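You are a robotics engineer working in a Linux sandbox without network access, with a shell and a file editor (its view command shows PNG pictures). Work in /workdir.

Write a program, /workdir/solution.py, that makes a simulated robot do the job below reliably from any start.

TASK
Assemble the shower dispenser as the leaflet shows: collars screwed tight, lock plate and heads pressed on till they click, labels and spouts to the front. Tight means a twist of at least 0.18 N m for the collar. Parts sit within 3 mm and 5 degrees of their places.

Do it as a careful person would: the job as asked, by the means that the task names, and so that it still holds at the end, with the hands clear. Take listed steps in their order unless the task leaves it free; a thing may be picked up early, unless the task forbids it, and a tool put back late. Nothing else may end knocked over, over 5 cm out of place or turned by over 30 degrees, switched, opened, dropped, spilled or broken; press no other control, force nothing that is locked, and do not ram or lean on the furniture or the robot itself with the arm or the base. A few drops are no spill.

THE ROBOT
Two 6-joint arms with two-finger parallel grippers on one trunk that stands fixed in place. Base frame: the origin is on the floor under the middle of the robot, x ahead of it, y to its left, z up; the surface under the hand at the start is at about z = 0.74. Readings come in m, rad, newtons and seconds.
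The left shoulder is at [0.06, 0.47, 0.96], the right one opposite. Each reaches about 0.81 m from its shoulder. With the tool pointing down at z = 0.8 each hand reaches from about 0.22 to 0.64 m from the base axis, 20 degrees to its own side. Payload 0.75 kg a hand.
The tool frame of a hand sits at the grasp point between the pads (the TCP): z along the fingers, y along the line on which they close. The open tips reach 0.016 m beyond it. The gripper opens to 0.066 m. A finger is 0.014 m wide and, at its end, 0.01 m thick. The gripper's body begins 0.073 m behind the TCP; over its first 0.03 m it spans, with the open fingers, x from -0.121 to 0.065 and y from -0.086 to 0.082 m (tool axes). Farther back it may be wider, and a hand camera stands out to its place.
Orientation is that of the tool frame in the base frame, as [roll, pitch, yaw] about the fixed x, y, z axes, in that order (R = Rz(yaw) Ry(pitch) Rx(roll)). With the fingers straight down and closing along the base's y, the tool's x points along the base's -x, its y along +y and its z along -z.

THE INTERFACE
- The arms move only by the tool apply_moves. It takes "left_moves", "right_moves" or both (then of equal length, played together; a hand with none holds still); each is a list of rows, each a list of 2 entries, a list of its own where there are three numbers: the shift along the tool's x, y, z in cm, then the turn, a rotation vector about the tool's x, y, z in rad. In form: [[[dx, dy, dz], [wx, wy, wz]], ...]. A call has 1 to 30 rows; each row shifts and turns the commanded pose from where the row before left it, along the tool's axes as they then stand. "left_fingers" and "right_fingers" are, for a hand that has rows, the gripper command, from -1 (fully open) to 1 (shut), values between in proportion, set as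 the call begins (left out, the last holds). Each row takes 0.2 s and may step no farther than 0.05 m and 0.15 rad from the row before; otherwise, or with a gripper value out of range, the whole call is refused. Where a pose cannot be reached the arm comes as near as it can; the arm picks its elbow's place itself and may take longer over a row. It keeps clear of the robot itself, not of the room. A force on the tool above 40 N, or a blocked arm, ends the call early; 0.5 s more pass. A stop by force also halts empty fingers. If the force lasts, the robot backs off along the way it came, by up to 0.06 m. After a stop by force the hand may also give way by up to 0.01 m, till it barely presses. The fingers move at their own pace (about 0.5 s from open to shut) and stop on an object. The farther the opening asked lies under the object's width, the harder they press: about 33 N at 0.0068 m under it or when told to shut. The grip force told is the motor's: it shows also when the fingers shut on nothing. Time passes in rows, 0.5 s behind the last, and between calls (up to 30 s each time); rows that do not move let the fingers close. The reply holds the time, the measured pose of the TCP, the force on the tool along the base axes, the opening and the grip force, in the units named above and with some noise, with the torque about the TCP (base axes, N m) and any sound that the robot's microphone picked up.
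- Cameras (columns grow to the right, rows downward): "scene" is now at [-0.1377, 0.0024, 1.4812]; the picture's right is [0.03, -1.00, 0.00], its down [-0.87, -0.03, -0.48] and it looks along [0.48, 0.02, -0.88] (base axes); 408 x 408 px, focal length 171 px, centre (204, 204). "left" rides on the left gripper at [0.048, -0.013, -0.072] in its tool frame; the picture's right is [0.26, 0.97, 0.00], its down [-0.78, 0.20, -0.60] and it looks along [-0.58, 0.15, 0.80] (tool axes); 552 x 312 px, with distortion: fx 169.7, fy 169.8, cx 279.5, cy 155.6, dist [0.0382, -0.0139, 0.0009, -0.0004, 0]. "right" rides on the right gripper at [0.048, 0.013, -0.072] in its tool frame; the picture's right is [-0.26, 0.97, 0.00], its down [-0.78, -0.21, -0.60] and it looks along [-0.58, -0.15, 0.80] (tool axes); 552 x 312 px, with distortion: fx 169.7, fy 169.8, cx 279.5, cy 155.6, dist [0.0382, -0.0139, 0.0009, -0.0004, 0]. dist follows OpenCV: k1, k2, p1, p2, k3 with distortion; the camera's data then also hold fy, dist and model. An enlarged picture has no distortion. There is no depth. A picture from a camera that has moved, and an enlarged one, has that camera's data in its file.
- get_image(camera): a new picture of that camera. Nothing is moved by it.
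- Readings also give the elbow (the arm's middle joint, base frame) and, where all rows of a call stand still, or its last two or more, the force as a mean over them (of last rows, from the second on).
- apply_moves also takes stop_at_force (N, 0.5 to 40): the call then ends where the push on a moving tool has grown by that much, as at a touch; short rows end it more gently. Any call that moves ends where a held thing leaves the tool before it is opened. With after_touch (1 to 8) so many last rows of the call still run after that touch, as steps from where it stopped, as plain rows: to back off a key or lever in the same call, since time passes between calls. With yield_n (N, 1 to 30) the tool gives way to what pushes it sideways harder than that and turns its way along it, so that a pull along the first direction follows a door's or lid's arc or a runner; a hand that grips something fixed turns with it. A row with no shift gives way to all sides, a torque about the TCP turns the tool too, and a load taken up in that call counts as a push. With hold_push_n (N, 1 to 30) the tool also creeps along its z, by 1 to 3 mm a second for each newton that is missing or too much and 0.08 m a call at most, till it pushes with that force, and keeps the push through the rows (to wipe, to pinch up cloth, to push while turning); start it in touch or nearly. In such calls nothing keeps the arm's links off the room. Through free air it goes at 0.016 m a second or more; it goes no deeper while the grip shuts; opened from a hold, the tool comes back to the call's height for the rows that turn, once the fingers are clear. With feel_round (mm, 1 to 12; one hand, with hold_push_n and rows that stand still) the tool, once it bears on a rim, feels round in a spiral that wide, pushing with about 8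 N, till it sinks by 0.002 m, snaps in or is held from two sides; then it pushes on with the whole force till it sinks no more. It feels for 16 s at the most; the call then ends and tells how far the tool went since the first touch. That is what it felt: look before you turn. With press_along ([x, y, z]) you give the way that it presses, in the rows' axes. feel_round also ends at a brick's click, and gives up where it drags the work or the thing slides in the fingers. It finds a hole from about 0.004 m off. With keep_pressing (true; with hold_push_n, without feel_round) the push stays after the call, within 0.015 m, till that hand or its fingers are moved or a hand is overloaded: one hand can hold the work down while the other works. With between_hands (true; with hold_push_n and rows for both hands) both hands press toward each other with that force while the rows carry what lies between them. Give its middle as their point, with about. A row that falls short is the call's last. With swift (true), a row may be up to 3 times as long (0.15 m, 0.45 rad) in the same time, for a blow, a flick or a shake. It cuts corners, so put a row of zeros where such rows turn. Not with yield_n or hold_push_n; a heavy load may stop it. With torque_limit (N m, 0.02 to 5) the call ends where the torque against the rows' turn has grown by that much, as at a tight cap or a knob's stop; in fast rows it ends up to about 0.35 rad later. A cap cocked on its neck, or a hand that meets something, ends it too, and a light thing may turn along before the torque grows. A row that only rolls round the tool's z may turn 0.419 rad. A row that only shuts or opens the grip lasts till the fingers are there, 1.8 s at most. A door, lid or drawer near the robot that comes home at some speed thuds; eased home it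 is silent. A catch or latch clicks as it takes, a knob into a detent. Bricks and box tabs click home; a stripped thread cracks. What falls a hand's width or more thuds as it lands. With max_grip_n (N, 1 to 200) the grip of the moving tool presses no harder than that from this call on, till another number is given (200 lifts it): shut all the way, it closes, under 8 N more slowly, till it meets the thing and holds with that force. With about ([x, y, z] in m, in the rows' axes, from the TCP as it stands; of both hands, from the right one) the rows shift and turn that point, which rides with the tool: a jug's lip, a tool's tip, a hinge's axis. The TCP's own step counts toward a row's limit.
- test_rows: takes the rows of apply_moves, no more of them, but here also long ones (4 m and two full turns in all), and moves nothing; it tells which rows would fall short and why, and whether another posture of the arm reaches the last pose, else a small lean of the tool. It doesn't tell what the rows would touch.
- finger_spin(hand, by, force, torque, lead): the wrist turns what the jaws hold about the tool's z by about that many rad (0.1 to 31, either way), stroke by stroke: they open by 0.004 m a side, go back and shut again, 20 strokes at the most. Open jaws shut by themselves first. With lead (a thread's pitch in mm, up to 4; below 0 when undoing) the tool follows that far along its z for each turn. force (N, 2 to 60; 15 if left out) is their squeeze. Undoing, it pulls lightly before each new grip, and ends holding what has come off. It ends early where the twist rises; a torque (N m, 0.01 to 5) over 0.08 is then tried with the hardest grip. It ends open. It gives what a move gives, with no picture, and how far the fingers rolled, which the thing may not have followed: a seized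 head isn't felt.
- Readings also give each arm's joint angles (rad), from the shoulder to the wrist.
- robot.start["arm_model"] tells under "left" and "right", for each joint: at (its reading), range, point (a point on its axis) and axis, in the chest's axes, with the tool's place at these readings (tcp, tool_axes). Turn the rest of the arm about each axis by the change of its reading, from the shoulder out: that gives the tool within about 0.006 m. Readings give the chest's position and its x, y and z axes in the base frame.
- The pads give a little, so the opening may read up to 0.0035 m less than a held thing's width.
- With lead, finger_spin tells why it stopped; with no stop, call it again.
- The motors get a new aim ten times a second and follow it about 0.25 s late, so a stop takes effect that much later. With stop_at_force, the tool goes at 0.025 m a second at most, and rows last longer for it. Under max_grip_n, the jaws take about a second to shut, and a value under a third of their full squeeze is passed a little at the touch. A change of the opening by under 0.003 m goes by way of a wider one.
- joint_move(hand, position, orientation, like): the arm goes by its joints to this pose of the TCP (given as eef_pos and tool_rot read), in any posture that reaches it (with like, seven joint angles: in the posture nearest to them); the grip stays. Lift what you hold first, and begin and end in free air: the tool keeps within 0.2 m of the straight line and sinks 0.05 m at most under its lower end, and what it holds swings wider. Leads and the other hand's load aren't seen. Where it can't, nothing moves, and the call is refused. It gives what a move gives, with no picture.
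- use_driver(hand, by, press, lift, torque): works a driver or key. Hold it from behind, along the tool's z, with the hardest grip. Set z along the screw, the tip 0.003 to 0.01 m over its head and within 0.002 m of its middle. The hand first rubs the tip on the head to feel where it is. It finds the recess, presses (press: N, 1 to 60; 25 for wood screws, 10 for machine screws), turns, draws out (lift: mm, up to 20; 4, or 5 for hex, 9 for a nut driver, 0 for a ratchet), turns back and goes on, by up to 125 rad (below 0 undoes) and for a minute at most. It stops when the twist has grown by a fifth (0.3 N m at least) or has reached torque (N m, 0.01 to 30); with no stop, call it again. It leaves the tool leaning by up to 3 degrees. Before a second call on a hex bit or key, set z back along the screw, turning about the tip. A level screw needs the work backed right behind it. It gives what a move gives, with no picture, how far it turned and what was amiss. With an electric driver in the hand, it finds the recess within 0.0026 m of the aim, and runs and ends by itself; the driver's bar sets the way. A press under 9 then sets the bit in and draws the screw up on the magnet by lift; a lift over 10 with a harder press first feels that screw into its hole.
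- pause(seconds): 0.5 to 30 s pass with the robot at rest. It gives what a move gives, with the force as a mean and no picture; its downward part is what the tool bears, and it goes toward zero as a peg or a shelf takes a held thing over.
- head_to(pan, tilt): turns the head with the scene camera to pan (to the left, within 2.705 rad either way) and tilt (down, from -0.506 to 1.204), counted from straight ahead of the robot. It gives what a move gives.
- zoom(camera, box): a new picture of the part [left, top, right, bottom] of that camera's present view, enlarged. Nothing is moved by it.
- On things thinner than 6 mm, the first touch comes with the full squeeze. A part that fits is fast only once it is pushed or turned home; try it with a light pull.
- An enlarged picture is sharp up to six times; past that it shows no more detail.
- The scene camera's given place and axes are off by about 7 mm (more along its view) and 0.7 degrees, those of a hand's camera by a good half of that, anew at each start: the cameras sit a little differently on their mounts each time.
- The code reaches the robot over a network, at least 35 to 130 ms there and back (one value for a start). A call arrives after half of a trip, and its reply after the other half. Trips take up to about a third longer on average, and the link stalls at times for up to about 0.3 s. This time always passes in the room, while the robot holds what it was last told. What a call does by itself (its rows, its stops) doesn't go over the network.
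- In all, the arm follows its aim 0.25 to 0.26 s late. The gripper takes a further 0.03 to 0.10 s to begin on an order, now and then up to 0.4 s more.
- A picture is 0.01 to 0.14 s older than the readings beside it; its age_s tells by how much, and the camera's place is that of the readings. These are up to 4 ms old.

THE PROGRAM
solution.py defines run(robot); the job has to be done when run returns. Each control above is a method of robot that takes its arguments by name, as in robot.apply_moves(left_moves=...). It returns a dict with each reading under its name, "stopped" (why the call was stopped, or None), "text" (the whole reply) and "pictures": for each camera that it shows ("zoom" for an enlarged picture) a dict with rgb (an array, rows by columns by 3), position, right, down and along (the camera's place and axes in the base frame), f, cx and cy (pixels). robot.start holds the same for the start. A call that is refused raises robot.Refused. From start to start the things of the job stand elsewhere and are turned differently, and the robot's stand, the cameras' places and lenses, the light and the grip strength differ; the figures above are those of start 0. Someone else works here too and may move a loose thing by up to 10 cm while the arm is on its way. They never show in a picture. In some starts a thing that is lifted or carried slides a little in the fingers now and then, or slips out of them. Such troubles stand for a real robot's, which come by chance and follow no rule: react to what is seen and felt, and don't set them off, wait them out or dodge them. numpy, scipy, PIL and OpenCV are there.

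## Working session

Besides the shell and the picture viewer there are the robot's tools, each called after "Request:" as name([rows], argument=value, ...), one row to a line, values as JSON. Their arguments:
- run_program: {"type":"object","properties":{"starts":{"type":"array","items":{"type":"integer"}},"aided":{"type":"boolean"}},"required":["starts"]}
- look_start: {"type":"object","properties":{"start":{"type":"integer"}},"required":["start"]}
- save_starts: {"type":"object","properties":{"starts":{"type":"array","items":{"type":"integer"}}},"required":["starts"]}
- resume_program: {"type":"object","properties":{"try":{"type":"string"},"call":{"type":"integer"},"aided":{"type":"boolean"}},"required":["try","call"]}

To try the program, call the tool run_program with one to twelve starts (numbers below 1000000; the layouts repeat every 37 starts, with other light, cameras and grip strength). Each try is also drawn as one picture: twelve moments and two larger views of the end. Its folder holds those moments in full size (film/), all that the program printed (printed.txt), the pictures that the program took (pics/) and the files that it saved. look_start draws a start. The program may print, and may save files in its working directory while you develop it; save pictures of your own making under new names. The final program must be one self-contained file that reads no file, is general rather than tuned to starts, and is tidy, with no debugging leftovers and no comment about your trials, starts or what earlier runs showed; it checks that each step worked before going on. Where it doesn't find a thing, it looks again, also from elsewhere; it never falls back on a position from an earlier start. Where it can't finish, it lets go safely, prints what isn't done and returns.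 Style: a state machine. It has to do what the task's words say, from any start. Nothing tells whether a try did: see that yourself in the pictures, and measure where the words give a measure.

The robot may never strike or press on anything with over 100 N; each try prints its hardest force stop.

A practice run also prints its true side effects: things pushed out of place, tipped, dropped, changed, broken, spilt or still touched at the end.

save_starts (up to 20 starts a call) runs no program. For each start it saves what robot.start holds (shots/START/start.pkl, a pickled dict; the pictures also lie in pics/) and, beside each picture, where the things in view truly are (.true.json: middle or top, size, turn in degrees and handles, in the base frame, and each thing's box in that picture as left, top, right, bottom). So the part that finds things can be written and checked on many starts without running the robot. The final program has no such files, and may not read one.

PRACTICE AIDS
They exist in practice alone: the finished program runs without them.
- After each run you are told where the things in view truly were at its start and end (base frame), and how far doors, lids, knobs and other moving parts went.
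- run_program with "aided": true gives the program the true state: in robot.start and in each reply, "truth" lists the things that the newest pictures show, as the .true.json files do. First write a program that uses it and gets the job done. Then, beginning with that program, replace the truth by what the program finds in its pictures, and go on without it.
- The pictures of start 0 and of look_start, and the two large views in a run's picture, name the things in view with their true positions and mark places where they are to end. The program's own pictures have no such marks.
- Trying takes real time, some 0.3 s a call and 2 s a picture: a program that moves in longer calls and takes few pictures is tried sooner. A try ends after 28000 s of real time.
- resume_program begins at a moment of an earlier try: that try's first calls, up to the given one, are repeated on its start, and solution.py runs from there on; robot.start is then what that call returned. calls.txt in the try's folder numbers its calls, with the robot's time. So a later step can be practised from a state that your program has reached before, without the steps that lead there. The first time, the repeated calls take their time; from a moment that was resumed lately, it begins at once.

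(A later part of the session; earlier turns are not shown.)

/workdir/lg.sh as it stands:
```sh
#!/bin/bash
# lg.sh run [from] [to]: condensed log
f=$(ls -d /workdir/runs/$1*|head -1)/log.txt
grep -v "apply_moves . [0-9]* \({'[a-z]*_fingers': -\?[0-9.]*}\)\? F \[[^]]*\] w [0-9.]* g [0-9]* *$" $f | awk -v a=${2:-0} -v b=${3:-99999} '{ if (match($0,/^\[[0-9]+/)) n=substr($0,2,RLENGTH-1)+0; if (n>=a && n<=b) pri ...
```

```bash
cd /workdir && ./lg.sh 020 | grep -v "settle" | cut -c1-150| head -120
```

```text
[708 847s] LOOK 1 right tool [4.3 -71.5 126.7] moved [0.9 -0.1 -0.5 -0. 0.2 -0. ] board 0.64 267 br [1.3 -2.9 0.1]
[708 847s] collar cr 0.60 c[1.2 -66.9 115.6] yaw 100.3 lean 0.4 TRUE c[1. -67. 115.] yaw 99.0 tilt 0 err [0.2 0.1 0.6] 
[708 847s] orange bottle cr 0.42 c[0.4 -66.9 62.5] yaw -0.7 lean 2.3 TRUE c[1. -67. 61.] yaw 0.0 tilt 0 err [-0.6 0.1 1.5] 
[712 852s] CHECKPOINT stroke
[713 854s] roll 0.100 q6 -2.499 moved 0.098 mz -0.028 [0.9 -67.4 126.3]
[716 858s] roll 0.100 q6 -2.198 moved 0.105 mz -0.092 [-0.6 -67.7 126.5]
[717 860s] roll 0.100 q6 -2.101 moved 0.097 mz -0.041 [-0.9 -67.7 126.6]
[721 866s] roll 0.100 q6 -1.699 moved 0.098 mz 0.013 [-1.9 -67.1 127. ]
[722 868s] roll 0.100 q6 -1.606 moved 0.092 mz -0.138 [-1.8 -67.3 127.2]
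[724 868s] LOOK 2 right tool [-1.9 -67.3 127.1] moved [-0.1 -0. -0.1 0.1 -0.1 -0.1] board 0.69 487 br [1.4 -2.4 -0.2]
[724 868s] collar cr 0.59 c[-1.5 -67.3 116.5] yaw 43.8 lean 1.5 TRUE c[-2. -68. 116.] yaw 44.0 tilt 1 err [0.5 0.7 0.5] inhand [0.3 -0.2 18.6 -0.8 0.2
[724 868s] orange bottle cr 0.63 c[0.1 -67.3 63.2] yaw 0.2 lean 1.7 TRUE c[0. -68. 62.] yaw 0.0 tilt 1 err [0.1 0.7 1.2] 
[724 868s] CHECKPOINT snug
[725 870s] roll 0.020 q6 -1.574 moved 0.032 mz -0.022 [-2. -67.5 127.2]
[729 876s] roll 0.020 q6 -1.500 moved 0.017 mz 0.005 [-2.1 -67.6 127.7]
[733 883s] roll 0.020 q6 -1.426 moved 0.010 mz -0.103 [-1.7 -67.7 128.3]
[735 886s] roll 0.020 q6 -1.387 moved 0.011 mz -0.113 [-1.9 -68. 128.7]
[737 889s] roll 0.020 q6 -1.343 moved 0.015 mz -0.097 [-1.8 -68. 128.8]
[738 890s] roll 0.020 q6 -1.319 moved 0.024 mz -0.127 [-1.9 -68. 128.9]
[739 892s] roll 0.020 q6 -1.309 moved 0.010 mz -0.127 [-1.8 -68.1 129. ]
[741 895s] roll 0.020 q6 -1.262 moved 0.012 mz -0.115 [-1.9 -68.2 128.8]
[742 897s] roll 0.020 q6 -1.242 moved 0.019 mz -0.090 [-1.8 -68.6 129.6]
[743 898s] roll 0.020 q6 -1.220 moved 0.022 mz -0.104 [-1.8 -68.5 129.6]
[744 900s] roll 0.020 q6 -1.208 moved 0.012 mz -0.114 [-1.9 -68.6 129.8]
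[745 901s] roll 0.020 q6 -1.180 moved 0.028 mz -0.114 [-1.8 -68.7 130. ]
[747 905s] roll 0.020 q6 -1.147 moved 0.014 mz -0.111 [-1.8 -68.5 130.1]
[749 908s] roll 0.020 q6 -1.104 moved 0.019 mz -0.128 [-1.9 -68.6 130.1]
[750 909s] roll 0.020 q6 -1.079 moved 0.025 mz -0.118 [-1.8 -68.6 129.9]
[752 912s] roll 0.020 q6 -1.043 moved 0.020 mz -0.139 [-1.9 -68.7 130.1]
[753 914s] roll 0.020 q6 -1.023 moved 0.020 mz -0.118 [-1.9 -68.7 130.1]
[754 916s] roll 0.020 q6 -1.007 moved 0.016 mz -0.097 [-1.9 -68.7 130.1]
[756 916s] LOOK 3 right tool [-1.6 -68.2 130.3] moved [0.3 0.4 0.2 -0. -0. -0. ] board 0.76 301 br [1.3 -2.6 -0.2]
[756 916s] collar cr 0.57 c[-1.4 -68.5 120. ] yaw 9.4 lean 1.6 TRUE c[-2. -69. 119.] yaw 10.0 tilt 2 err [0.6 0.5 1. ] inhand [0.3 -0.2 18.3 -0.6 0.9 
[756 916s] orange bottle cr 0.40 c[-0.1 -68.4 65.6] yaw -0.6 lean 1.5 TRUE c[-1. -68. 65.] yaw 0.0 tilt 2 err [0.9 -0.4 0.6] 
```

```bash
cd /workdir && ls && wc -l src/*.py && cat src/a_geom.py src/b_view.py
```

```text
C.pkl
D.json
H0.pkl
HL.pkl
SC.pkl
WS.pkl
bak
bundle.out
bundle.py
dbg.py
dev.py
dims.py
exp.py
explib.py
lay.py
lg.sh
mk.sh
mont.py
old
old_chain.py
pics
prof
runs
sheet.py
shots
solution.py
src
start0
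t1.py
t2.py
t3.py
t4.out
t4.py
t5.py
t5b.py
t6.py
t7.py
t8.py
t9.py
v
  240 src/a_geom.py
  245 src/b_view.py
   46 src/c_arm.py
  167 src/d_arm.py
  116 src/e_models.py
  257 src/f_things.py
  198 src/g_world.py
  262 src/h_plan.py
  118 src/i_skills.py
 1649 total
from itertools import product

import numpy as np
import cv2
from scipy.linalg import block_diag
from scipy.spatial import ConvexHull
from scipy.spatial.transform import Rotation

# ---------------------------------------------------------------- rigid motions (4 x 4 matrices; m, rad)

MM = 0.001
DEG = np.pi / 180
X, Y, Z = np.eye(3)
RANDOM = np.random.default_rng(0)


def vec(*values):
    return np.array(values, float)


def dot(a, b):
    return np.einsum('...i,...i', a, b)


def length(v):
    return np.sqrt(dot(v, v))


def unit(v):
    return v / np.maximum(length(v), 1e-12)[..., None]


def turn(rotvecs):
    rotvecs = np.array(rotvecs, float)
    return Rotation.from_rotvec(rotvecs.reshape(-1, 3)).as_matrix().reshape(rotvecs.shape + (3,))


def rotvec(R):
    return Rotation.from_matrix(R.reshape(-1, 3, 3)).as_rotvec().reshape(R.shape[:-1])


def frame(R=np.eye(3), p=(0, 0, 0)):
    T = np.zeros(np.broadcast_shapes(np.shape(R)[:-2], np.shape(p)[:-1]) + (4, 4))
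    T[..., :3, :3], T[..., :3, 3], T[..., 3, 3] = R, p, 1
    return T


def shift(x=0.0, y=0.0, z=0.0):
    return frame(p=np.stack(np.broadcast_arrays(x, y, z), -1))


def spin(axis, angle):
    return frame(turn(np.multiply.outer(angle, axis)))


def inv(T):
    R = np.swapaxes(T[..., :3, :3], -1, -2)
    return frame(R, -(R @ T[..., :3, 3:])[..., 0])


def carry(T, points):
    """Points taken through one pose, or through each of an array of poses."""
    if T.ndim == 2:
        return np.asarray(points) @ T[:3, :3].T + T[:3, 3]
    return points @ np.swapaxes(T[..., :3, :3], -1, -2) + T[..., None, :3, 3]


def nudged(T, step):
    """A pose shifted and turned about its own origin by a six-vector, given in the outer axes."""
    return frame(turn(step[..., 3:]) @ T[..., :3, :3], T[..., :3, 3] + step[..., :3])


def offset(A, B):
    """The six-vector by which A is nudged to B."""
    R = B[..., :3, :3] @ np.swapaxes(A[..., :3, :3], -1, -2)
    return np.concatenate([B[..., :3, 3] - A[..., :3, 3], rotvec(R)], -1)


def wrap(angle, period=2 * np.pi):
    return (angle + period / 2) % period - period / 2


def heading(T):
    return np.arctan2(T[..., 1, 0], T[..., 0, 0])


def lean(T):
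    return np.arccos(np.clip(T[..., 2, 2], -1, 1))


def spread(*deviations):
    """A covariance from deviations in mm (three) and degrees (three)."""
    return np.diag((vec(*deviations) * np.repeat([MM, DEG], 3)) ** 2)


def scatter(covariance, count):
    return RANDOM.standard_normal((count, 6)) @ np.linalg.cholesky(covariance).T


# ---------------------------------------------------------------- shapes: sampled edges and convex solids


class Solid:
    def __init__(self, corners):
        self.corners = corners
        self.planes = np.unique(np.round(ConvexHull(corners).equations, 7), axis=0)
        self.middle = (corners.min(0) + corners.max(0)) / 2
        self.radius = length(corners - self.middle).max()

    def span(self, starts, rays, grow=0.0):
        """Where the lines start + t * ray enter and leave; they miss where the first is the greater."""
        normals = self.planes[:, :3]
        rate = normals @ np.atleast_2d(rays).T + 1e-9
        at = (grow - normals @ np.atleast_2d(starts).T - self.planes[:, 3:]) / rate
        return np.where(rate < 0, at, -np.inf).max(0), np.where(rate > 0, at, np.inf).min(0)


class Shape:
    """A rigid thing, given in mm. Each edge sample has a point, a tangent, two axes across it, in those axes the
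    normals of the faces that meet there, a rounding radius, a side (for round flanks) and its edge's number."""

    def __init__(self, pitch=2.0):
        self.pitch = pitch
        self.table = np.zeros((0, 19), np.float32)
        self.solids = []

    def add(self, P, T, N1, N2, radius=0.0, side=0):
        n, number = len(P), self.table[-1, -1] + 1 if len(self.table) else 0
        U = unit(np.cross(T, vec(0.48, 0.6, 0.64)))
        V = np.cross(T, U)
        vectors = [np.broadcast_to(c, (n, 3)) for c in (P * MM, T, U, V)]
        numbers = [np.broadcast_to(c, n) for c in (dot(N1, U), dot(N1, V), dot(N2, U), dot(N2, V), radius * MM, side, number)]
        self.table = np.vstack([self.table, np.column_stack(vectors + numbers)]).astype(np.float32)

    def line(self, a, b, n1=Z, n2=Z, radius=0.0, side=0):
        a, b = vec(*a), vec(*b)
        n = max(3, int(length(b - a) / self.pitch + 0.5))
        s = (np.arange(n) + 0.5) / n
        if np.ndim(radius):
            radius = radius[0] + s * (radius[1] - radius[0])
        self.add(a + s[:, None] * (b - a), unit(b - a), n1, n2, radius, side)

    def loop(self, corners, normal=Z):
        for a, b in zip(corners, np.roll(corners, 1, 0)):
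            self.line(a, b, normal, normal)

    def ring(self, x, y, z, r, up=1, out=1, radius=0.0):
        n = max(16, int(2 * np.pi * r / self.pitch + 0.5))
        for quarter in np.array_split(2 * np.pi * (np.arange(n) + 0.5) / n, 4):
            radial = np.c_[np.cos(quarter), np.sin(quarter), 0 * quarter]
            P = vec(x, y, z - up * radius) + (r - out * radius) * radial
            self.add(P, np.cross(Z, radial), up * Z, out * radial, radius)

    def solid(self, corners):
        self.solids.append(Solid(np.asarray(corners, float) * MM))

    def box(self, lo, hi, radius=0.0, edges='tbv'):
        """Edges: t on top, b at the bottom, v upright."""
        ends = np.array([lo, hi], float)
        core = ends + [[radius], [-radius]]
        for k in range(3):
            i, j = (k + 1) % 3, (k + 2) % 3
            for si, sj in np.ndindex(2, 2):
                a, b = core.copy()
                a[i] = b[i] = core[si, i]
                a[j] = b[j] = core[sj, j]
                if ('v' if k == 2 else 't' if a[2] == core[1, 2] else 'b') in edges:
                    self.line(a, b, np.eye(3)[i] * (2 * si - 1), np.eye(3)[j] * (2 * sj - 1), radius)
        ends += [[0.35 * radius], [-0.35 * radius]]
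        self.solid([ends[list(corner), [0, 1, 2]] for corner in np.ndindex(2, 2, 2)])

    def drum(self, x, y, r, z0, z1, radius=0.0, edges='tbv', top=None):
        """An upright cylinder, or a cone where the top's radius is given."""
        top = r if top is None else top
        if 't' in edges:
            self.ring(x, y, z1, top, 1, radius=radius)
        if 'b' in edges:
            self.ring(x, y, z0, r, -1, radius=radius)
        if 'v' in edges:
            for side in (1, -1):
                self.line((x, y, z0 + radius), (x, y, z1 - radius), radius=(r, top), side=side)
        cut = 0.35 * radius
        self.solid([[x + (q - cut) * np.cos(t), y + (q - cut) * np.sin(t), z]
                    for q, z in ((r, z0 + cut), (top, z1 - cut)) for t in np.arange(12) * np.pi / 6])

    def outline(self, eye, index=slice(None)):
        """Points and tangents of the edges as an eye (or each of many eyes) sees them, and which of them face it."""
        table, eye = self.table[index], eye.astype(np.float32)
        P, T, U, V = np.split(table[:, :12], 4, 1)
        u1, v1, u2, v2, radius, side = table[:, 12:18].T
        u, v = eye @ U.T - dot(P, U), eye @ V.T - dot(P, V)
        far = np.hypot(u, v) + 1e-9
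        s = np.minimum(radius / far, 1)
        out = np.where(side != 0, side, np.sign(u * (v1 + v2) - v * (u1 + u2))) * np.sqrt(1 - s * s)
        P = P + (radius / far * (s * u - out * v))[..., None] * U + (radius / far * (s * v + out * u))[..., None] * V
        a, b = u * u1 + v * v1 - radius, u * u2 + v * v2 - radius
        return P, T, np.where(side != 0, s < 0.9, np.where(radius > 0, a * b < 0, (a > 0) | (b > 0)))

    def ranges(self, eye, rays, grow):
        """How far each ray from an eye goes till it meets one of the solids, grown by so much."""
        far = np.full(len(rays), 9.0)
        to = np.array([solid.middle for solid in self.solids]) - eye
        radii = np.array([solid.radius for solid in self.solids]) + 2 * abs(grow)
        close = (to @ rays.T) ** 2 > (dot(to, to) - radii ** 2)[:, None]
        for k in np.flatnonzero(close.any(1)):
            enter, leave = self.solids[k].span(eye, rays[close[k]], grow)
            far[close[k]] = np.minimum(far[close[k]], np.where(np.maximum(enter, 0) < leave, enter, 9.0))
        return far

    def outside(self, P):
        """How far each point lies outside the solids (below zero: inside)."""
        flat = P.reshape(-1, 3).T
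        depths = [(solid.planes[:, :3] @ flat + solid.planes[:, 3:]).max(0) for solid in self.solids]
        return np.min(depths, 0).reshape(P.shape[:-1])

    def corners(self):
        return np.vstack([solid.corners for solid in self.solids])


class Body:
    """A shape with a pose, in the world or riding on another body."""

    def __init__(self, shape=None, local=np.eye(4), parent=None, blur=-0.3 * MM):
        self.shape, self.local, self.parent = shape, local, parent
        self.blur = blur

    @property
    def pose(self):
        return self.base @ self.local

    @property
    def base(self):
        return np.eye(4) if self.parent is None else self.parent.pose

    def rides(self, other):
        return self is other or (self.parent is not None and self.parent.rides(other))

    def attach(self, parent):
        pose, self.parent = self.pose, parent
        self.local = inv(self.base) @ pose
# ---------------------------------------------------------------- pictures, and the fitting of bodies to them


def sample(image, uv):
    flat = np.asarray(uv, np.float32).reshape(-1, 2)
    padded = np.zeros((len(flat) // 1024 + 1, 1024, 2), np.float32)
    padded.reshape(-1, 2)[:len(flat)] = flat
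    out = cv2.remap(image, padded, None, cv2.INTER_LINEAR, borderMode=cv2.BORDER_REPLICATE)
    return out.reshape(-1, *image.shape[2:])[:len(flat)].reshape(*np.shape(uv)[:-1], *image.shape[2:])


def grain(image, faint):
    """The direction of the edges at each pixel as a doubled angle, about of unit length where they are clear."""
    gx, gy = (np.atleast_3d(cv2.Sobel(image, cv2.CV_32F, i, 1 - i, scale=1 / 8)) for i in (1, 0))
    xx, xy, yy = (gx * gx).sum(2), (gx * gy).sum(2), (gy * gy).sum(2)
    return np.dstack([xx - yy, 2 * xy]) / (xx + yy + faint ** 2)[..., None]


def doubled(direction):
    """The doubled angle of the normal to a direction in the picture."""
    x, y = direction[..., 0], direction[..., 1]
    return np.stack([y * y - x * x, -2 * x * y], -1) / (x * x + y * y + 1e-12)[..., None]


def ranges(bodies, eye, rays):
    """How far each ray from an eye goes till it meets one of the bodies."""
    far = np.full(len(rays), 9.0)
    for body in bodies:
        pose = body.pose
        far = np.minimum(far, body.shape.ranges((eye - pose[:3, 3]) @ pose[:3, :3], rays @ pose[:3, :3], body.blur))
    return far


class View:
    """One picture with its lens; the camera is a body whose axes are right, down and along."""

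    def __init__(self, picture, camera):
        self.camera = camera
        self.rgb = np.ascontiguousarray(picture['rgb'], np.uint8)
        self.size = vec(*self.rgb.shape[1::-1])
        self.f = vec(picture['f'], picture.get('fy', picture['f']))
        self.c = vec(picture['cx'], picture['cy']) - 0.5
        self.dist = vec(*picture.get('dist', np.zeros(5)))
        axes = np.array([picture['right'], picture['down'], picture['along']], float).T
        self.told = frame(turn(rotvec(axes)), picture['position'])
        self.smooth = cv2.GaussianBlur(self.rgb.astype(np.float32), (0, 0), 0.7)
        self.maps = {}

    def pixels(self, Q):
        """Where points, given in the camera's axes, show."""
        depth = np.maximum(Q[..., 2], 1e-3)
        x, y = Q[..., 0] / depth, Q[..., 1] / depth
        if self.dist.any():
            k1, k2, p1, p2, k3 = self.dist.tolist()
            r2 = np.minimum(x * x + y * y, 4.0)
            k = 1 + r2 * (k1 + r2 * (k2 + r2 * k3))
            x, y = x * k + 2 * p1 * x * y + p2 * (r2 + 2 * x * x), y * k + p1 * (r2 + 2 * y * y) + 2 * p2 * x * y
        (fx, fy), (cx, cy) = self.f.tolist(), self.c.tolist()
        return np.stack([x * fx + cx, y * fy + cy], -1)

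    def project(self, P):
        return self.pixels(carry(inv(self.camera.pose), P))

    def rays(self, uv):
        K = np.array([[self.f[0], 0, self.c[0]], [0, self.f[1], self.c[1]], [0, 0, 1]])
        q = cv2.undistortPoints(np.asarray(uv, float).reshape(-1, 1, 2), K, self.dist).reshape(-1, 2)
        return unit(np.c_[q, np.ones(len(q))]) @ self.camera.pose[:3, :3].T

    def holds(self, uv, border=3):
        half = (self.size - 1) / 2
        return (np.abs(uv[..., 0] - half[0]) < half[0] - border) & (np.abs(uv[..., 1] - half[1]) < half[1] - border)

    def sees(self, P, bodies):
        """Which points of the world lie in the picture and behind none of the bodies."""
        Q = carry(inv(self.camera.pose), P)
        seen = self.holds(self.pixels(Q)) & (length(Q[:, :2]) < 1.9 * Q[:, 2])
        eye = self.camera.pose[:3, 3]
        seen[seen] = length(P[seen] - eye) < ranges(bodies, eye, unit(P[seen] - eye))
        return seen

    def edges(self, blur):
        if 'edges' not in self.maps:
            self.maps['edges'] = grain(np.log(self.smooth + 25), 0.05)
        if blur not in self.maps:
            self.maps[blur] = cv2.GaussianBlur(self.maps['edges'], (0, 0), blur) * max(1.0, blur / 1.5)
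        return self.maps[blur]

    def find_edges(self, uv, normal, reach):
        """Looks along each normal for the likeliest edge: how far off it is (px) and how clear (0 to 1)."""
        n = int(np.ceil(reach.max())) + 2
        steps = np.arange(-n, n + 1.0)
        line = uv[:, None] + steps[:, None] * normal[:, None]
        along = 1.5 * np.c_[normal[:, 1], -normal[:, 0]][:, None]
        profile = sum(sample(self.smooth, line + k * along) for k in (-1, 0, 1)) / 3
        rise = (profile[:, 2:] - profile[:, :-2]) / 2
        slope = length(rise)
        left, mid, right = slope[:, :-2], slope[:, 1:-1], slope[:, 2:]
        place = steps[2:-2] + np.clip((left - right) / (2 * np.minimum(left - 2 * mid + right, -1e-9)), -0.5, 0.5)
        contrast = length(rise[:, 1:-1] / (profile[:, 2:-2] + 25))
        clear = contrast ** 2 / (contrast ** 2 + 0.04 ** 2)
        merit = ((mid >= left) & (mid > right)) * clear * contrast ** 0.3 * np.exp(-(place / reach[:, None]) ** 2)
        best = np.arange(len(uv)), merit.argmax(1)
        return place[best], clear[best] * (merit[best] > 0)


class Trace:
    """The edge samples of some bodies that one view shows, a few pixels apart."""

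    def __init__(self, view, bodies, blockers, apart=4):
        self.view, self.bodies = view, bodies
        eye = view.camera.pose[:3, 3]
        self.index = [slice(None)] * len(bodies)
        P, T, facing, owner, edge = self.points()
        number = np.concatenate([np.arange(len(body.shape.table)) for body in bodies])
        keep = np.flatnonzero(facing & (np.abs(dot(unit(P - eye), T)) < 0.985) & view.sees(P, []))
        cell = (view.project(P[keep]) // apart) @ vec(1, 1000)
        keep = keep[np.unique(edge[keep] * 1e6 + cell, return_index=True)[1]]
        keep = np.sort(keep[view.sees(P[keep], blockers)])
        self.index = [number[keep[owner[keep] == k]] for k in range(len(bodies))]
        self.owner, self.edge = owner[keep], np.unique(edge[keep], return_inverse=True)[1]
        self.count = len(keep)

    def points(self):
        parts = []
        for k, (body, index) in enumerate(zip(self.bodies, self.index)):
            pose = body.pose
            P, T, facing = body.shape.outline(carry(inv(pose), self.view.camera.pose[:3, 3]), index)
            edge = body.shape.table[index, -1] + 1000 * k
            parts.append((carry(pose, P), T @ pose[:3, :3].T, facing, np.full(len(P), k), edge))
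        return [np.concatenate(column) for column in zip(*parts)]

    def project(self):
        """Sets the samples' places, their normals in the picture, and how they move along those."""
        self.P, T = self.points()[:2]
        self.uv = self.view.project(self.P)
        slopes = np.stack([self.view.project(self.P + 1e-5 * axis) - self.uv for axis in (X, Y, Z)], -1) / 1e-5
        along = unit(np.einsum('nij,nj->ni', slopes, T))
        self.normal = np.c_[-along[:, 1], along[:, 0]]
        self.pull = np.einsum('ni,nij->nj', self.normal, slopes)

    def sense(self, mover):
        """For each sample: 1 if it moves with a body, -1 if the camera does, 0 if both or neither do."""
        return vec(*[body.rides(mover) for body in self.bodies])[self.owner] - self.view.camera.rides(mover)

    def jacobian(self, mover):
        R = mover.base[:3, :3]
        arms = self.P - mover.pose[:3, 3]
        return self.sense(mover)[:, None] * np.c_[self.pull @ R, np.cross(arms, self.pull) @ R]


def trace_all(views, bodies, blockers, apart=4):
    traces = [Trace(view, bodies, blockers, apart) for view in views]
    return [trace for trace in traces if trace.count]


def fit(views, bodies, blockers, priors, reaches=(2.0, 1.4, 1.0, 0.7, 0.5, 0.4, 0.4)):
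    """Moves the bodies named in priors (body: (pose, covariance)) till the edges of all bodies lie on those of
    the pictures, which are sought within each of the reaches (mm) in turn. Gives the covariance of each."""
    weight = block_diag(*[np.linalg.inv(covariance) for _, covariance in priors.values()])
    for k, reach in enumerate(reaches):
        if k % 4 == 0:
            traces = trace_all(views, bodies, blockers)
        A = weight.copy()
        b = weight @ np.concatenate([offset(body.local, pose) for body, (pose, _) in priors.items()])
        for trace in traces:
            trace.project()
            scale = length(trace.pull) * MM
            window = np.clip(reach * (scale + 1.5), 1.3, 9)
            off, clear = trace.view.find_edges(trace.uv, trace.normal, window)
            w = clear / (1 + (2 * off / window) ** 2) ** 2
            w /= 0.4 ** 2 + np.bincount(trace.edge, w)[trace.edge] * (0.2 ** 2 + (0.15 * scale) ** 2)
            J = np.hstack([trace.jacobian(body) for body in priors])
            A += J.T @ (J * w[:, None])
            b += J.T @ (w * off)
        for body, step in zip(priors, np.linalg.solve(A, b).reshape(-1, 6)):
            body.local = nudged(body.local, step)
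    covariance = np.linalg.inv(A)
    return {body: covariance[6 * k:6 * k + 6, 6 * k:6 * k + 6] for k, body in enumerate(priors)}


def support(views, bodies, blockers):
    """The share of the bodies' visible edges that the pictures bear out, and the number of samples seen."""
    marks = [np.zeros(0)]
    for trace in trace_all(views, bodies, blockers):
        trace.project()
        near = 0.8 + 0.25 * length(trace.pull) * MM
        off, clear = trace.view.find_edges(trace.uv, trace.normal, 2 * near)
        way = sample(trace.view.edges(0.7), trace.uv + off[:, None] * trace.normal)
        along = dot(unit(way), doubled(trace.normal[:, ::-1] * (1, -1)))
        marks.append(np.sqrt(clear) * np.exp(-(off / near) ** 4) * (along > 0.6))
    marks = np.concatenate(marks)
    return marks.sum() / (len(marks) + 5), len(marks)


def scan(view, shapes, poses, blur):
    """Of many poses (of nearly one turn) of a group of shapes, the one whose edges agree best, and how well."""
    usual = poses[len(poses) // 2]
    bodies = [Body(shape, usual) for shape in shapes]
    P, T = Trace(view, bodies, bodies, 6).points()[:2]
    ways = doubled(view.project(P + MM * T) - view.project(P))
    uv = view.pixels(carry((inv(view.camera.pose) @ poses @ inv(usual)).astype(np.float32), P.astype(np.float32)))
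    merit = np.einsum('nmi,mi,nm->n', sample(view.edges(blur), uv), ways, view.holds(uv)) / (len(P) + 10)
    return merit.max(), poses[merit.argmax()]


def climb(merit, trials, vary, keep, children):
    """Keeps the best trials and lets each give way to the best of its children."""
    parents = trials[np.argsort(-merit(trials))[:keep]]
    brood = vary(np.repeat(parents, children, 0))
    brood[::children] = parents
    best = merit(brood).reshape(len(parents), children).argmax(1)
    return brood[np.arange(len(parents)) * children + best]


def seek(views, bodies, blockers, mover, covariance):
    """Tries many poses of one body within a covariance, and leaves it at the one whose edges agree best."""
    traces = trace_all(views, bodies, blockers, 7)
    for trace in traces:
        trace.project()
    J = np.vstack([np.zeros((1, 6))] + [trace.jacobian(mover) for trace in traces])
    moved = np.count_nonzero(J.any(1))
    if moved < 8:
        return
    H, weight = J.T @ J / moved, np.linalg.inv(covariance)
    start, base, back = mover.local, mover.base, inv(mover.pose)

    def merit(steps):
        move = base @ nudged(start, steps) @ back
        total = -0.006 * np.sum(steps @ weight * steps, 1)
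        for trace in traces:
            view, pick = trace.view, np.flatnonzero(trace.sense(mover))[::moved // 250 + 1]
            to_camera = inv(view.camera.pose) @ (inv(move) if view.camera.rides(mover) else move)
            uv = view.pixels(carry(to_camera.astype(np.float32), trace.P[pick].astype(np.float32)))
            ways = doubled(trace.normal[pick, ::-1] * (1, -1))
            total += np.einsum('nmi,mi->n', sample(view.edges(blur), uv), ways) * (moved // 250 + 1) / moved
        return total

    wide = np.sqrt(np.trace(H @ covariance))
    steps = np.vstack([np.zeros(6), scatter(1.5 * covariance, int(np.clip(20 * wide ** 2, 60, 3000)))])
    for pixels, keep in ((6, 40), (4, 24), (3, 16), (2, 10), (1.4, 6), (1, 4), (0.7, 2)):
        if pixels < 1.2 * max(wide, 1):
            blur = float(np.clip(round(0.7 * pixels), 1, 4))
            near = np.linalg.inv(4 * weight + H * 6 / pixels ** 2)
            steps = climb(merit, steps, lambda s: s + scatter(near, len(s)), keep, 30)
    mover.local = nudged(start, steps[merit(steps).argmax()])
```

```bash
cd /workdir && cat src/c_arm.py src/d_arm.py src/e_models.py
```

```text
# ---------------------------------------------------------------- the arms' kinematics

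DOWN = np.diag([-1.0, 1.0, -1.0])
UPPER_ARM, UPPER_BEND, FOREARM, HAND = np.hypot(0.3, 0.06), np.arctan2(0.06, 0.3), 0.3, 0.2
JOINT_LOW = vec(-2.6, -1.2, 0.36, -2.8, 0.3, -2.98)
JOINT_HIGH = vec(2.6, 1.19, 2.75, 2.8, 2.12, 2.98)
JOINT_AXES = (2, 1, 1, 2, 1, 2)
LINKS = np.array([[0, 0, 0], [0.06, 0, 0.3], [0, 0, FOREARM], [0, 0, 0], [0, 0, 0], [0, 0, HAND]])


def about(axis, angle):
    """Rotation matrices about a coordinate axis, for any array of angles."""
    i, j = (axis + 1) % 3, (axis + 2) % 3
    R = np.zeros(np.shape(angle) + (3, 3))
    R[..., axis, axis] = 1
    R[..., i, i] = R[..., j, j] = np.cos(angle)
    R[..., j, i] = np.sin(angle)
    R[..., i, j] = -R[..., j, i]
    return R


def forward(q):
    """The tool's pose from the shoulder, and each joint's place and axis, for any array of postures."""
    R, p = np.eye(3), np.zeros(q.shape[:-1] + (3,))
    places, axes = [], []
    for j, axis in enumerate(JOINT_AXES):
        R = R @ about(axis, q[..., j])
        places.append(p)
        axes.append(R[..., axis])
        p = p + R @ LINKS[j]
    return frame(R, p), np.stack(places, -2), np.stack(axes, -2)


def backward(T):
    """The postures for tool poses given from the shoulder, and how far inside the joints' limits they lie."""
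    wrist = T[..., :3, 3] - HAND * T[..., :3, 2]
    far = length(wrist)
    bend = np.arccos(np.clip((far ** 2 - UPPER_ARM ** 2 - FOREARM ** 2) / (2 * UPPER_ARM * FOREARM), -1, 1))
    swing = np.arctan2(wrist[..., 1], wrist[..., 0])
    lift = (np.arccos(wrist[..., 2] / far) - UPPER_BEND
            - np.arctan2(FOREARM * np.sin(bend), UPPER_ARM + FOREARM * np.cos(bend)))
    elbow = bend + UPPER_BEND
    R = np.swapaxes(about(2, swing) @ about(1, lift + elbow), -1, -2) @ T[..., :3, :3]
    q = np.stack([swing, lift, elbow, np.arctan2(R[..., 1, 2], R[..., 0, 2]),
                  np.arccos(np.clip(R[..., 2, 2], -1, 1)), np.arctan2(R[..., 2, 1], -R[..., 2, 0])], -1)
    return q, np.minimum(q - JOINT_LOW, JOINT_HIGH - q).min(-1)
# ---------------------------------------------------------------- one arm: where it truly is, and how to move it

STILL = [[0.0, 0.0, 0.0], [0.0, 0.0, 0.0]]
OPEN = 66 * MM


class Drift:
    """How far the tool lies from where the motors read it: a Gaussian process over the arm's postures, made of
    offsets of the mount, the joints and the tool, of sag, and of a local rest."""

    SIZES = np.r_[[9 * MM] * 3, [0.7 * DEG] * 3, [0.5 * DEG] * 6, [3 * MM] * 3, [2.5 * DEG] * 3, [1.5 * DEG] * 3]
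    LOCAL = spread(1.5, 1.5, 1.5, 0.5, 0.5, 0.5)

    def __init__(self):
        self.postures, self.errors, self.noise = np.zeros((0, 6)), np.zeros((0, 6)), []
        self.basis, self.weights, self.precision = np.zeros((0, len(self.SIZES))), np.zeros(0), np.zeros((0, 0))

    def terms(self, q):
        T, places, axes = forward(q)
        R, p = T[..., :3, :3], T[..., :3, 3]
        eye, zero = np.broadcast_to(np.eye(3), R.shape), np.zeros(R.shape)
        joints = np.concatenate([np.cross(axes, p[..., None, :] - places), axes], -1)
        Rt = np.swapaxes(R, -1, -2)
        rows = [np.concatenate([eye, zero], -1), np.concatenate([np.cross(eye, p[..., None, :]), eye], -1), joints,
                np.concatenate([Rt, zero], -1), np.concatenate([zero, Rt], -1),
                joints[..., [1, 2, 4], :] * joints[..., [1, 2, 4], 2:3]]
        return np.swapaxes(np.concatenate(rows, -2), -1, -2) * self.SIZES

    def kinship(self, q):
        return np.exp(-length((q[..., None, :] - self.postures) * vec(1, 1, 1, 0.6, 0.6, 0.4)) / 0.7)

    def learn(self, q, error, noise):
        self.postures, self.errors = np.vstack([self.postures, q])[-60:], np.vstack([self.errors, error])[-60:]
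        self.noise = [older + self.LOCAL * 0.004 for older in self.noise[-59:]] + [noise]
        self.basis = np.vstack(self.terms(self.postures))
        K = self.basis @ self.basis.T + np.kron(self.kinship(self.postures), self.LOCAL) + block_diag(*self.noise)
        self.precision = np.linalg.inv(K)
        self.weights = self.precision @ self.errors.ravel()

    def mean(self, q):
        return (self.terms(q) @ (self.basis.T @ self.weights)
                + self.kinship(q) @ self.weights.reshape(-1, 6) @ self.LOCAL)

    def doubt(self, q):
        terms = self.terms(q)
        link = terms @ self.basis.T + np.kron(self.kinship(q), self.LOCAL)
        return terms @ terms.T + 1.02 * self.LOCAL - link @ self.precision @ link.T


class Arm:
    """Poses are those of the real tool in the board's frame; postures are what the motors read."""

    def __init__(self, robot, side):
        self.robot, self.side = robot, side
        self.sign = 1 if side == 'left' else -1
        chest = frame(np.array(robot.start['chest axes']).T, robot.start['chest position'])
        self.shoulder = shift(*carry(chest, robot.start['arm_model'][side]['point'][1]))
        self.mount = self.shoulder
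        self.drift = Drift()
        self.slack = np.zeros(6)
        self.tool = Body()
        self.camera = Body(parent=self.tool)
        self.fingers = [Body(finger_shape(k), parent=self.tool, blur=2 * MM) for k in (-1, 1)]
        self.calibrated, self.mountings = False, []
        self.read(robot.start)
        self.camera.local = inv(self.told) @ View(robot.start['pictures'][side], None).told

    def read(self, reply):
        R = Rotation.from_euler('xyz', reply[self.side + '_tool_rot']).as_matrix()
        self.locate(frame(R, reply[self.side + '_eef_pos']))
        self.width = reply[self.side + '_width']
        for finger, k in zip(self.fingers, (-1, 1)):
            finger.local = shift(y=k * self.width / 2)
        self.reply = reply

    def read_camera(self, told):
        """The camera's place in a picture is a later reading of the tool's pose than that of the last move."""
        self.mountings.append(inv(self.told) @ told)
        first = self.mountings[0]
        self.locate(told @ inv(nudged(first, np.median(offset(first, np.array(self.mountings)), 0))))

    def locate(self, told):
        self.told = told
        self.q = backward(inv(self.shoulder) @ told)[0]
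        self.tool.local = self.pose()

    def pose(self, q=None):
        q = self.q if q is None else q
        return self.mount @ nudged(forward(q)[0], self.drift.mean(q))

    def posture(self, T, rounds=3):
        T = inv(self.mount) @ T
        q, room = backward(T)
        for _ in range(rounds):
            q, room = backward(nudged(T, -self.drift.mean(q)))
        return q, room

    @staticmethod
    def play(q):
        """Half the band in which friction holds each joint still; the shoulder's grows with its load."""
        reach = length(forward(q)[0][:2, 3])
        return vec(1.8, 26 * reach, 6.0, 2.0, 3.2, 2.0) * 1e-3

    def follow(self, path, width=None, touch=False, **options):
        """Plays a list of postures. Each joint is aimed beyond its goal by its play, so that it gets there.
        Where the tool may touch something, all that is left of the way is counted as wound up in the joints."""
        aims, last, slack = [self.q + self.slack], self.q, self.slack
        for q in path:
            moves = np.abs(q - last) > 0.8e-3
            slack = np.where(moves, np.sign(q - last) * self.play(q), slack)
            if len(aims) == 1 and len(path) > 1:
                aims.append(last + slack)
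            last = np.where(moves, q, last)
            aims.append(last + slack)
        aims = np.vstack(aims[:1] + [np.linspace(a, b, int(np.abs(b - a).max() / 0.5) + 2)[1:] for a, b in zip(aims, aims[1:])])
        rows, poses = [], forward(aims)[0]
        for A, B in zip(poses, poses[1:]):
            step = offset(np.eye(4), inv(A) @ B)
            n = int(max(length(step[:3]) / 0.049, length(step[3:]) / 0.148)) + 1
            rows += [[(100 / n * turn(-step[3:] * i / n) @ step[:3]).tolist(), (step[3:] / n).tolist()] for i in range(n)]
        for i in range(0, len(rows), 30):
            if self.call(rows[i:i + 30], width, **options)['stopped']:
                self.slack = np.zeros(6)
                return False
        play = self.play(self.q)
        self.slack = np.where(np.abs(self.q - aims[0] + self.slack) > 2.5e-3, slack, np.clip(aims[-1] - self.q, -play, play))
        if touch:
            self.slack = aims[-1] - self.q
        return True

    def call(self, rows, width=None, **options):
        options[self.side + '_moves'] = rows
        if width is not None:
            options[self.side + '_fingers'] = float(np.clip(1 - 2 * width / OPEN, -1, 1))
        self.read(self.robot.apply_moves(**options))
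        return self.reply

    def grip(self, width):
        self.call([STILL] * 2, width)

    def line(self, goal, step=8 * MM):
        """The postures along a straight way from here to a pose."""
        here = self.pose()
        way = offset(here, goal)
        n = int(max(length(way[:3]) / step, length(way[3:]) / 0.1)) + 1
        return self.posture(nudged(here, way * np.arange(1, n + 1)[:, None] / n))

    def glide(self, goal, **options):
        path, play = self.line(goal)
        if play.min() < -0.05 or np.abs(np.diff(np.vstack([self.q, path]), axis=0)).max() > 0.7:
            return False
        return self.follow(path, **options)

    def miss(self, goal, point=(0, 0, 0)):
        """What is left to go: the shift of a point that rides with the tool, and the turn."""
        here = self.pose()
        return carry(goal, point) - carry(here, point), offset(here, goal)[3:]

    def settle(self, goal, point=(0, 0, 0), across=1.0 * MM, height=1.5 * MM, angle=0.8 * DEG, tries=8):
        for _ in range(tries):
            away, askew = self.miss(goal, point)
            if length(away[:2]) < across and abs(away[2]) < height and length(askew) < angle:
                return True
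            q, room = self.posture(goal)
            if room < -0.08 or not self.follow([q]):
                return False
        return False
# ---------------------------------------------------------------- what things look like (mm)
# The board's frame has its origin on the board under the bracket's middle; the dispenser's front faces -x.

BOARD = vec(-85, -390, 225, 390)
TABLE_Z = -10
POCKETS = {'green': 64, 'blue': 0, 'orange': -64}
POST_Y, POST_TOP = 108, 101
FLOOR, NECK_TOP, FLANGE = 8, 106, 2.2
RACK_X, RACK_YS, RACK_TOP = 170, (180, 240, 300), 94
PEG_X, PEG_YS, PEG_TOP = 160, (-215, -275, -335), 12
PLATE_REST = (165, -30, 14)


def board_shape():
    s = Shape(2.5)
    x0, y0, x1, y1 = BOARD + vec(6, 6, -6, -6)
    s.loop([(x0, y0, 0), (x1, y0, 0), (x1, y1, 0), (x0, y1, 0)])
    s.box((*BOARD[:2], TABLE_Z), (*BOARD[2:], 0), edges='')
    s.box((RACK_X - 25, 145.5, RACK_TOP - 7.3), (RACK_X + 25, 334.5, RACK_TOP), edges='tb')
    for y in (145.5, 327.3):
        s.box((RACK_X - 25, y, 0), (RACK_X + 25, y + 7.2, RACK_TOP - 7.3), edges='v')
    for y in (-100, 40):
        s.box((130, y - 5, 0), (200, y + 5, PLATE_REST[2]), edges='tv')
    for y in PEG_YS:
        s.drum(PEG_X, y, 8.6, 0, PEG_TOP, edges='tv')
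        s.drum(PEG_X, y, 3.5, PEG_TOP, 20, edges='')
    return s


def bracket_shape():
    s = Shape(2.0)
    s.box((-35, -120, 0), (35, 120, 6.8), edges='t')
    s.box((-28.9, -94, 6.8), (28.9, 94, 31.5), edges='tv')
    for y in POCKETS.values():
        s.loop([(-25.7, y - 25.6, 31.5), (25.7, y - 25.6, 31.5), (25.7, y + 25.6, 31.5), (-25.7, y + 25.6, 31.5)])
    for y in (-POST_Y, POST_Y):
        s.drum(0, y, 5.9, 6.8, POST_TOP, edges='tv')
        s.drum(0, y, 2.85, POST_TOP, 108, edges='v')
        s.drum(0, y, 2.85, 108, 112, top=1.3, edges='tv')
    return s


def shelf_shape():
    """The robot's own base plate, in the base frame."""
    s = Shape(6.0)
    s.line((177, -450, 835), (177, 450, 835))
    s.box((-100, -750, 790), (177, 750, 835), edges='')
    return s


def leaflet_shape():
    s = Shape(5.0)
    foot, slope = vec(-96, 0, 0), vec(134, 0, 265)
    front = unit(np.cross(slope, Y))
    for share in (0, 0.47, 0.9, 1):
        s.line(foot + share * slope - 205 * Y, foot + share * slope + 205 * Y, front, front)
    for y in (-210, -100, 0, 100, 210):
        s.line(foot + y * Y, foot + 0.9 * slope + y * Y, front, front)
    s.solid([corner + y * Y for corner in (foot, foot + slope, -foot) for y in (-210, 210)])
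    return s


def bottle_shape():
    s = Shape(2.0)
    s.box((-25, -25, 0), (25, 25, 92.4), radius=4.5)
    s.drum(0, 0, 11.9, 92.4, NECK_TOP, edges='tv')
    s.ring(0, 0, NECK_TOP, 8.05, out=-1)
    return s


def pump_shape():
    s = Shape(1.0)
    s.drum(0, 0, 11.55, 0, FLANGE, edges='tb')
    s.drum(0, 0, 6, FLANGE, 19.3, edges='tv')
    s.drum(0, 0, 3.7, 19.3, 32, edges='tv', radius=0.7)
    s.drum(0, 0, 7.3, -30, 0, edges='bv')
    s.drum(0, 0, 2.5, -88, -30, edges='bv')
    return s


def collar_shape():
    s = Shape(1.0)
    s.drum(0, 0, 16, 0, 16)
    s.ring(0, 0, 16, 6.6, out=-1)
    return s


def plate_shape():
    s = Shape(1.5)
    s.box((-23, -119, 0), (23, 119, 5))
    for y, r in [(y, 17) for y in POCKETS.values()] + [(-POST_Y, 3.1), (POST_Y, 3.1)]:
        s.ring(0, y, 5, r, out=-1)
    return s


def head_shape():
    s = Shape(1.0)
    s.drum(0, 0, 12.3, 9.7, 21, radius=1.4)
    s.drum(0, 0, 7.6, 0, 9.7, edges='bv')
    s.box((-40, -4, 13.1), (-10, 4, 20), radius=0.8)
    return s


def finger_shape(side):
    """In the tool's axes, from the plane of the finger's pad."""
    s = Shape(1.0)
    inner, back, flank = -side * Y, unit(vec(0, 50 * side, 16.1)), unit(vec(50, 0, 12.1))
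    for k in (-1, 1):
        s.line((5.55 * k, 0.42 * side, 16), (14.73 * k, 3.0 * side, -25), inner, flank * (k, 1, 1))
        s.line((5.55 * k, 1.85 * side, 16), (14.73 * k, 18.1 * side, -25), back, flank * (k, 1, 1))
        s.line((0, 1.6 * side, -2.75), (5.36 * k, 3.0 * side, -25), inner, inner)
    s.line((-5.55, 0.42 * side, 16), (5.55, 0.42 * side, 16), inner, Z)
    sections = ((5.55, 0.42, 1.85, 16), (16.7, 3.6, 21.7, -34), (30, 3.6, 50, -75))
    for pair in (sections[:2], sections[1:]):
        s.solid([(k * x, side * y, z) for x, *ys, z in pair for y in ys for k in (-1, 1)])
    return s
```

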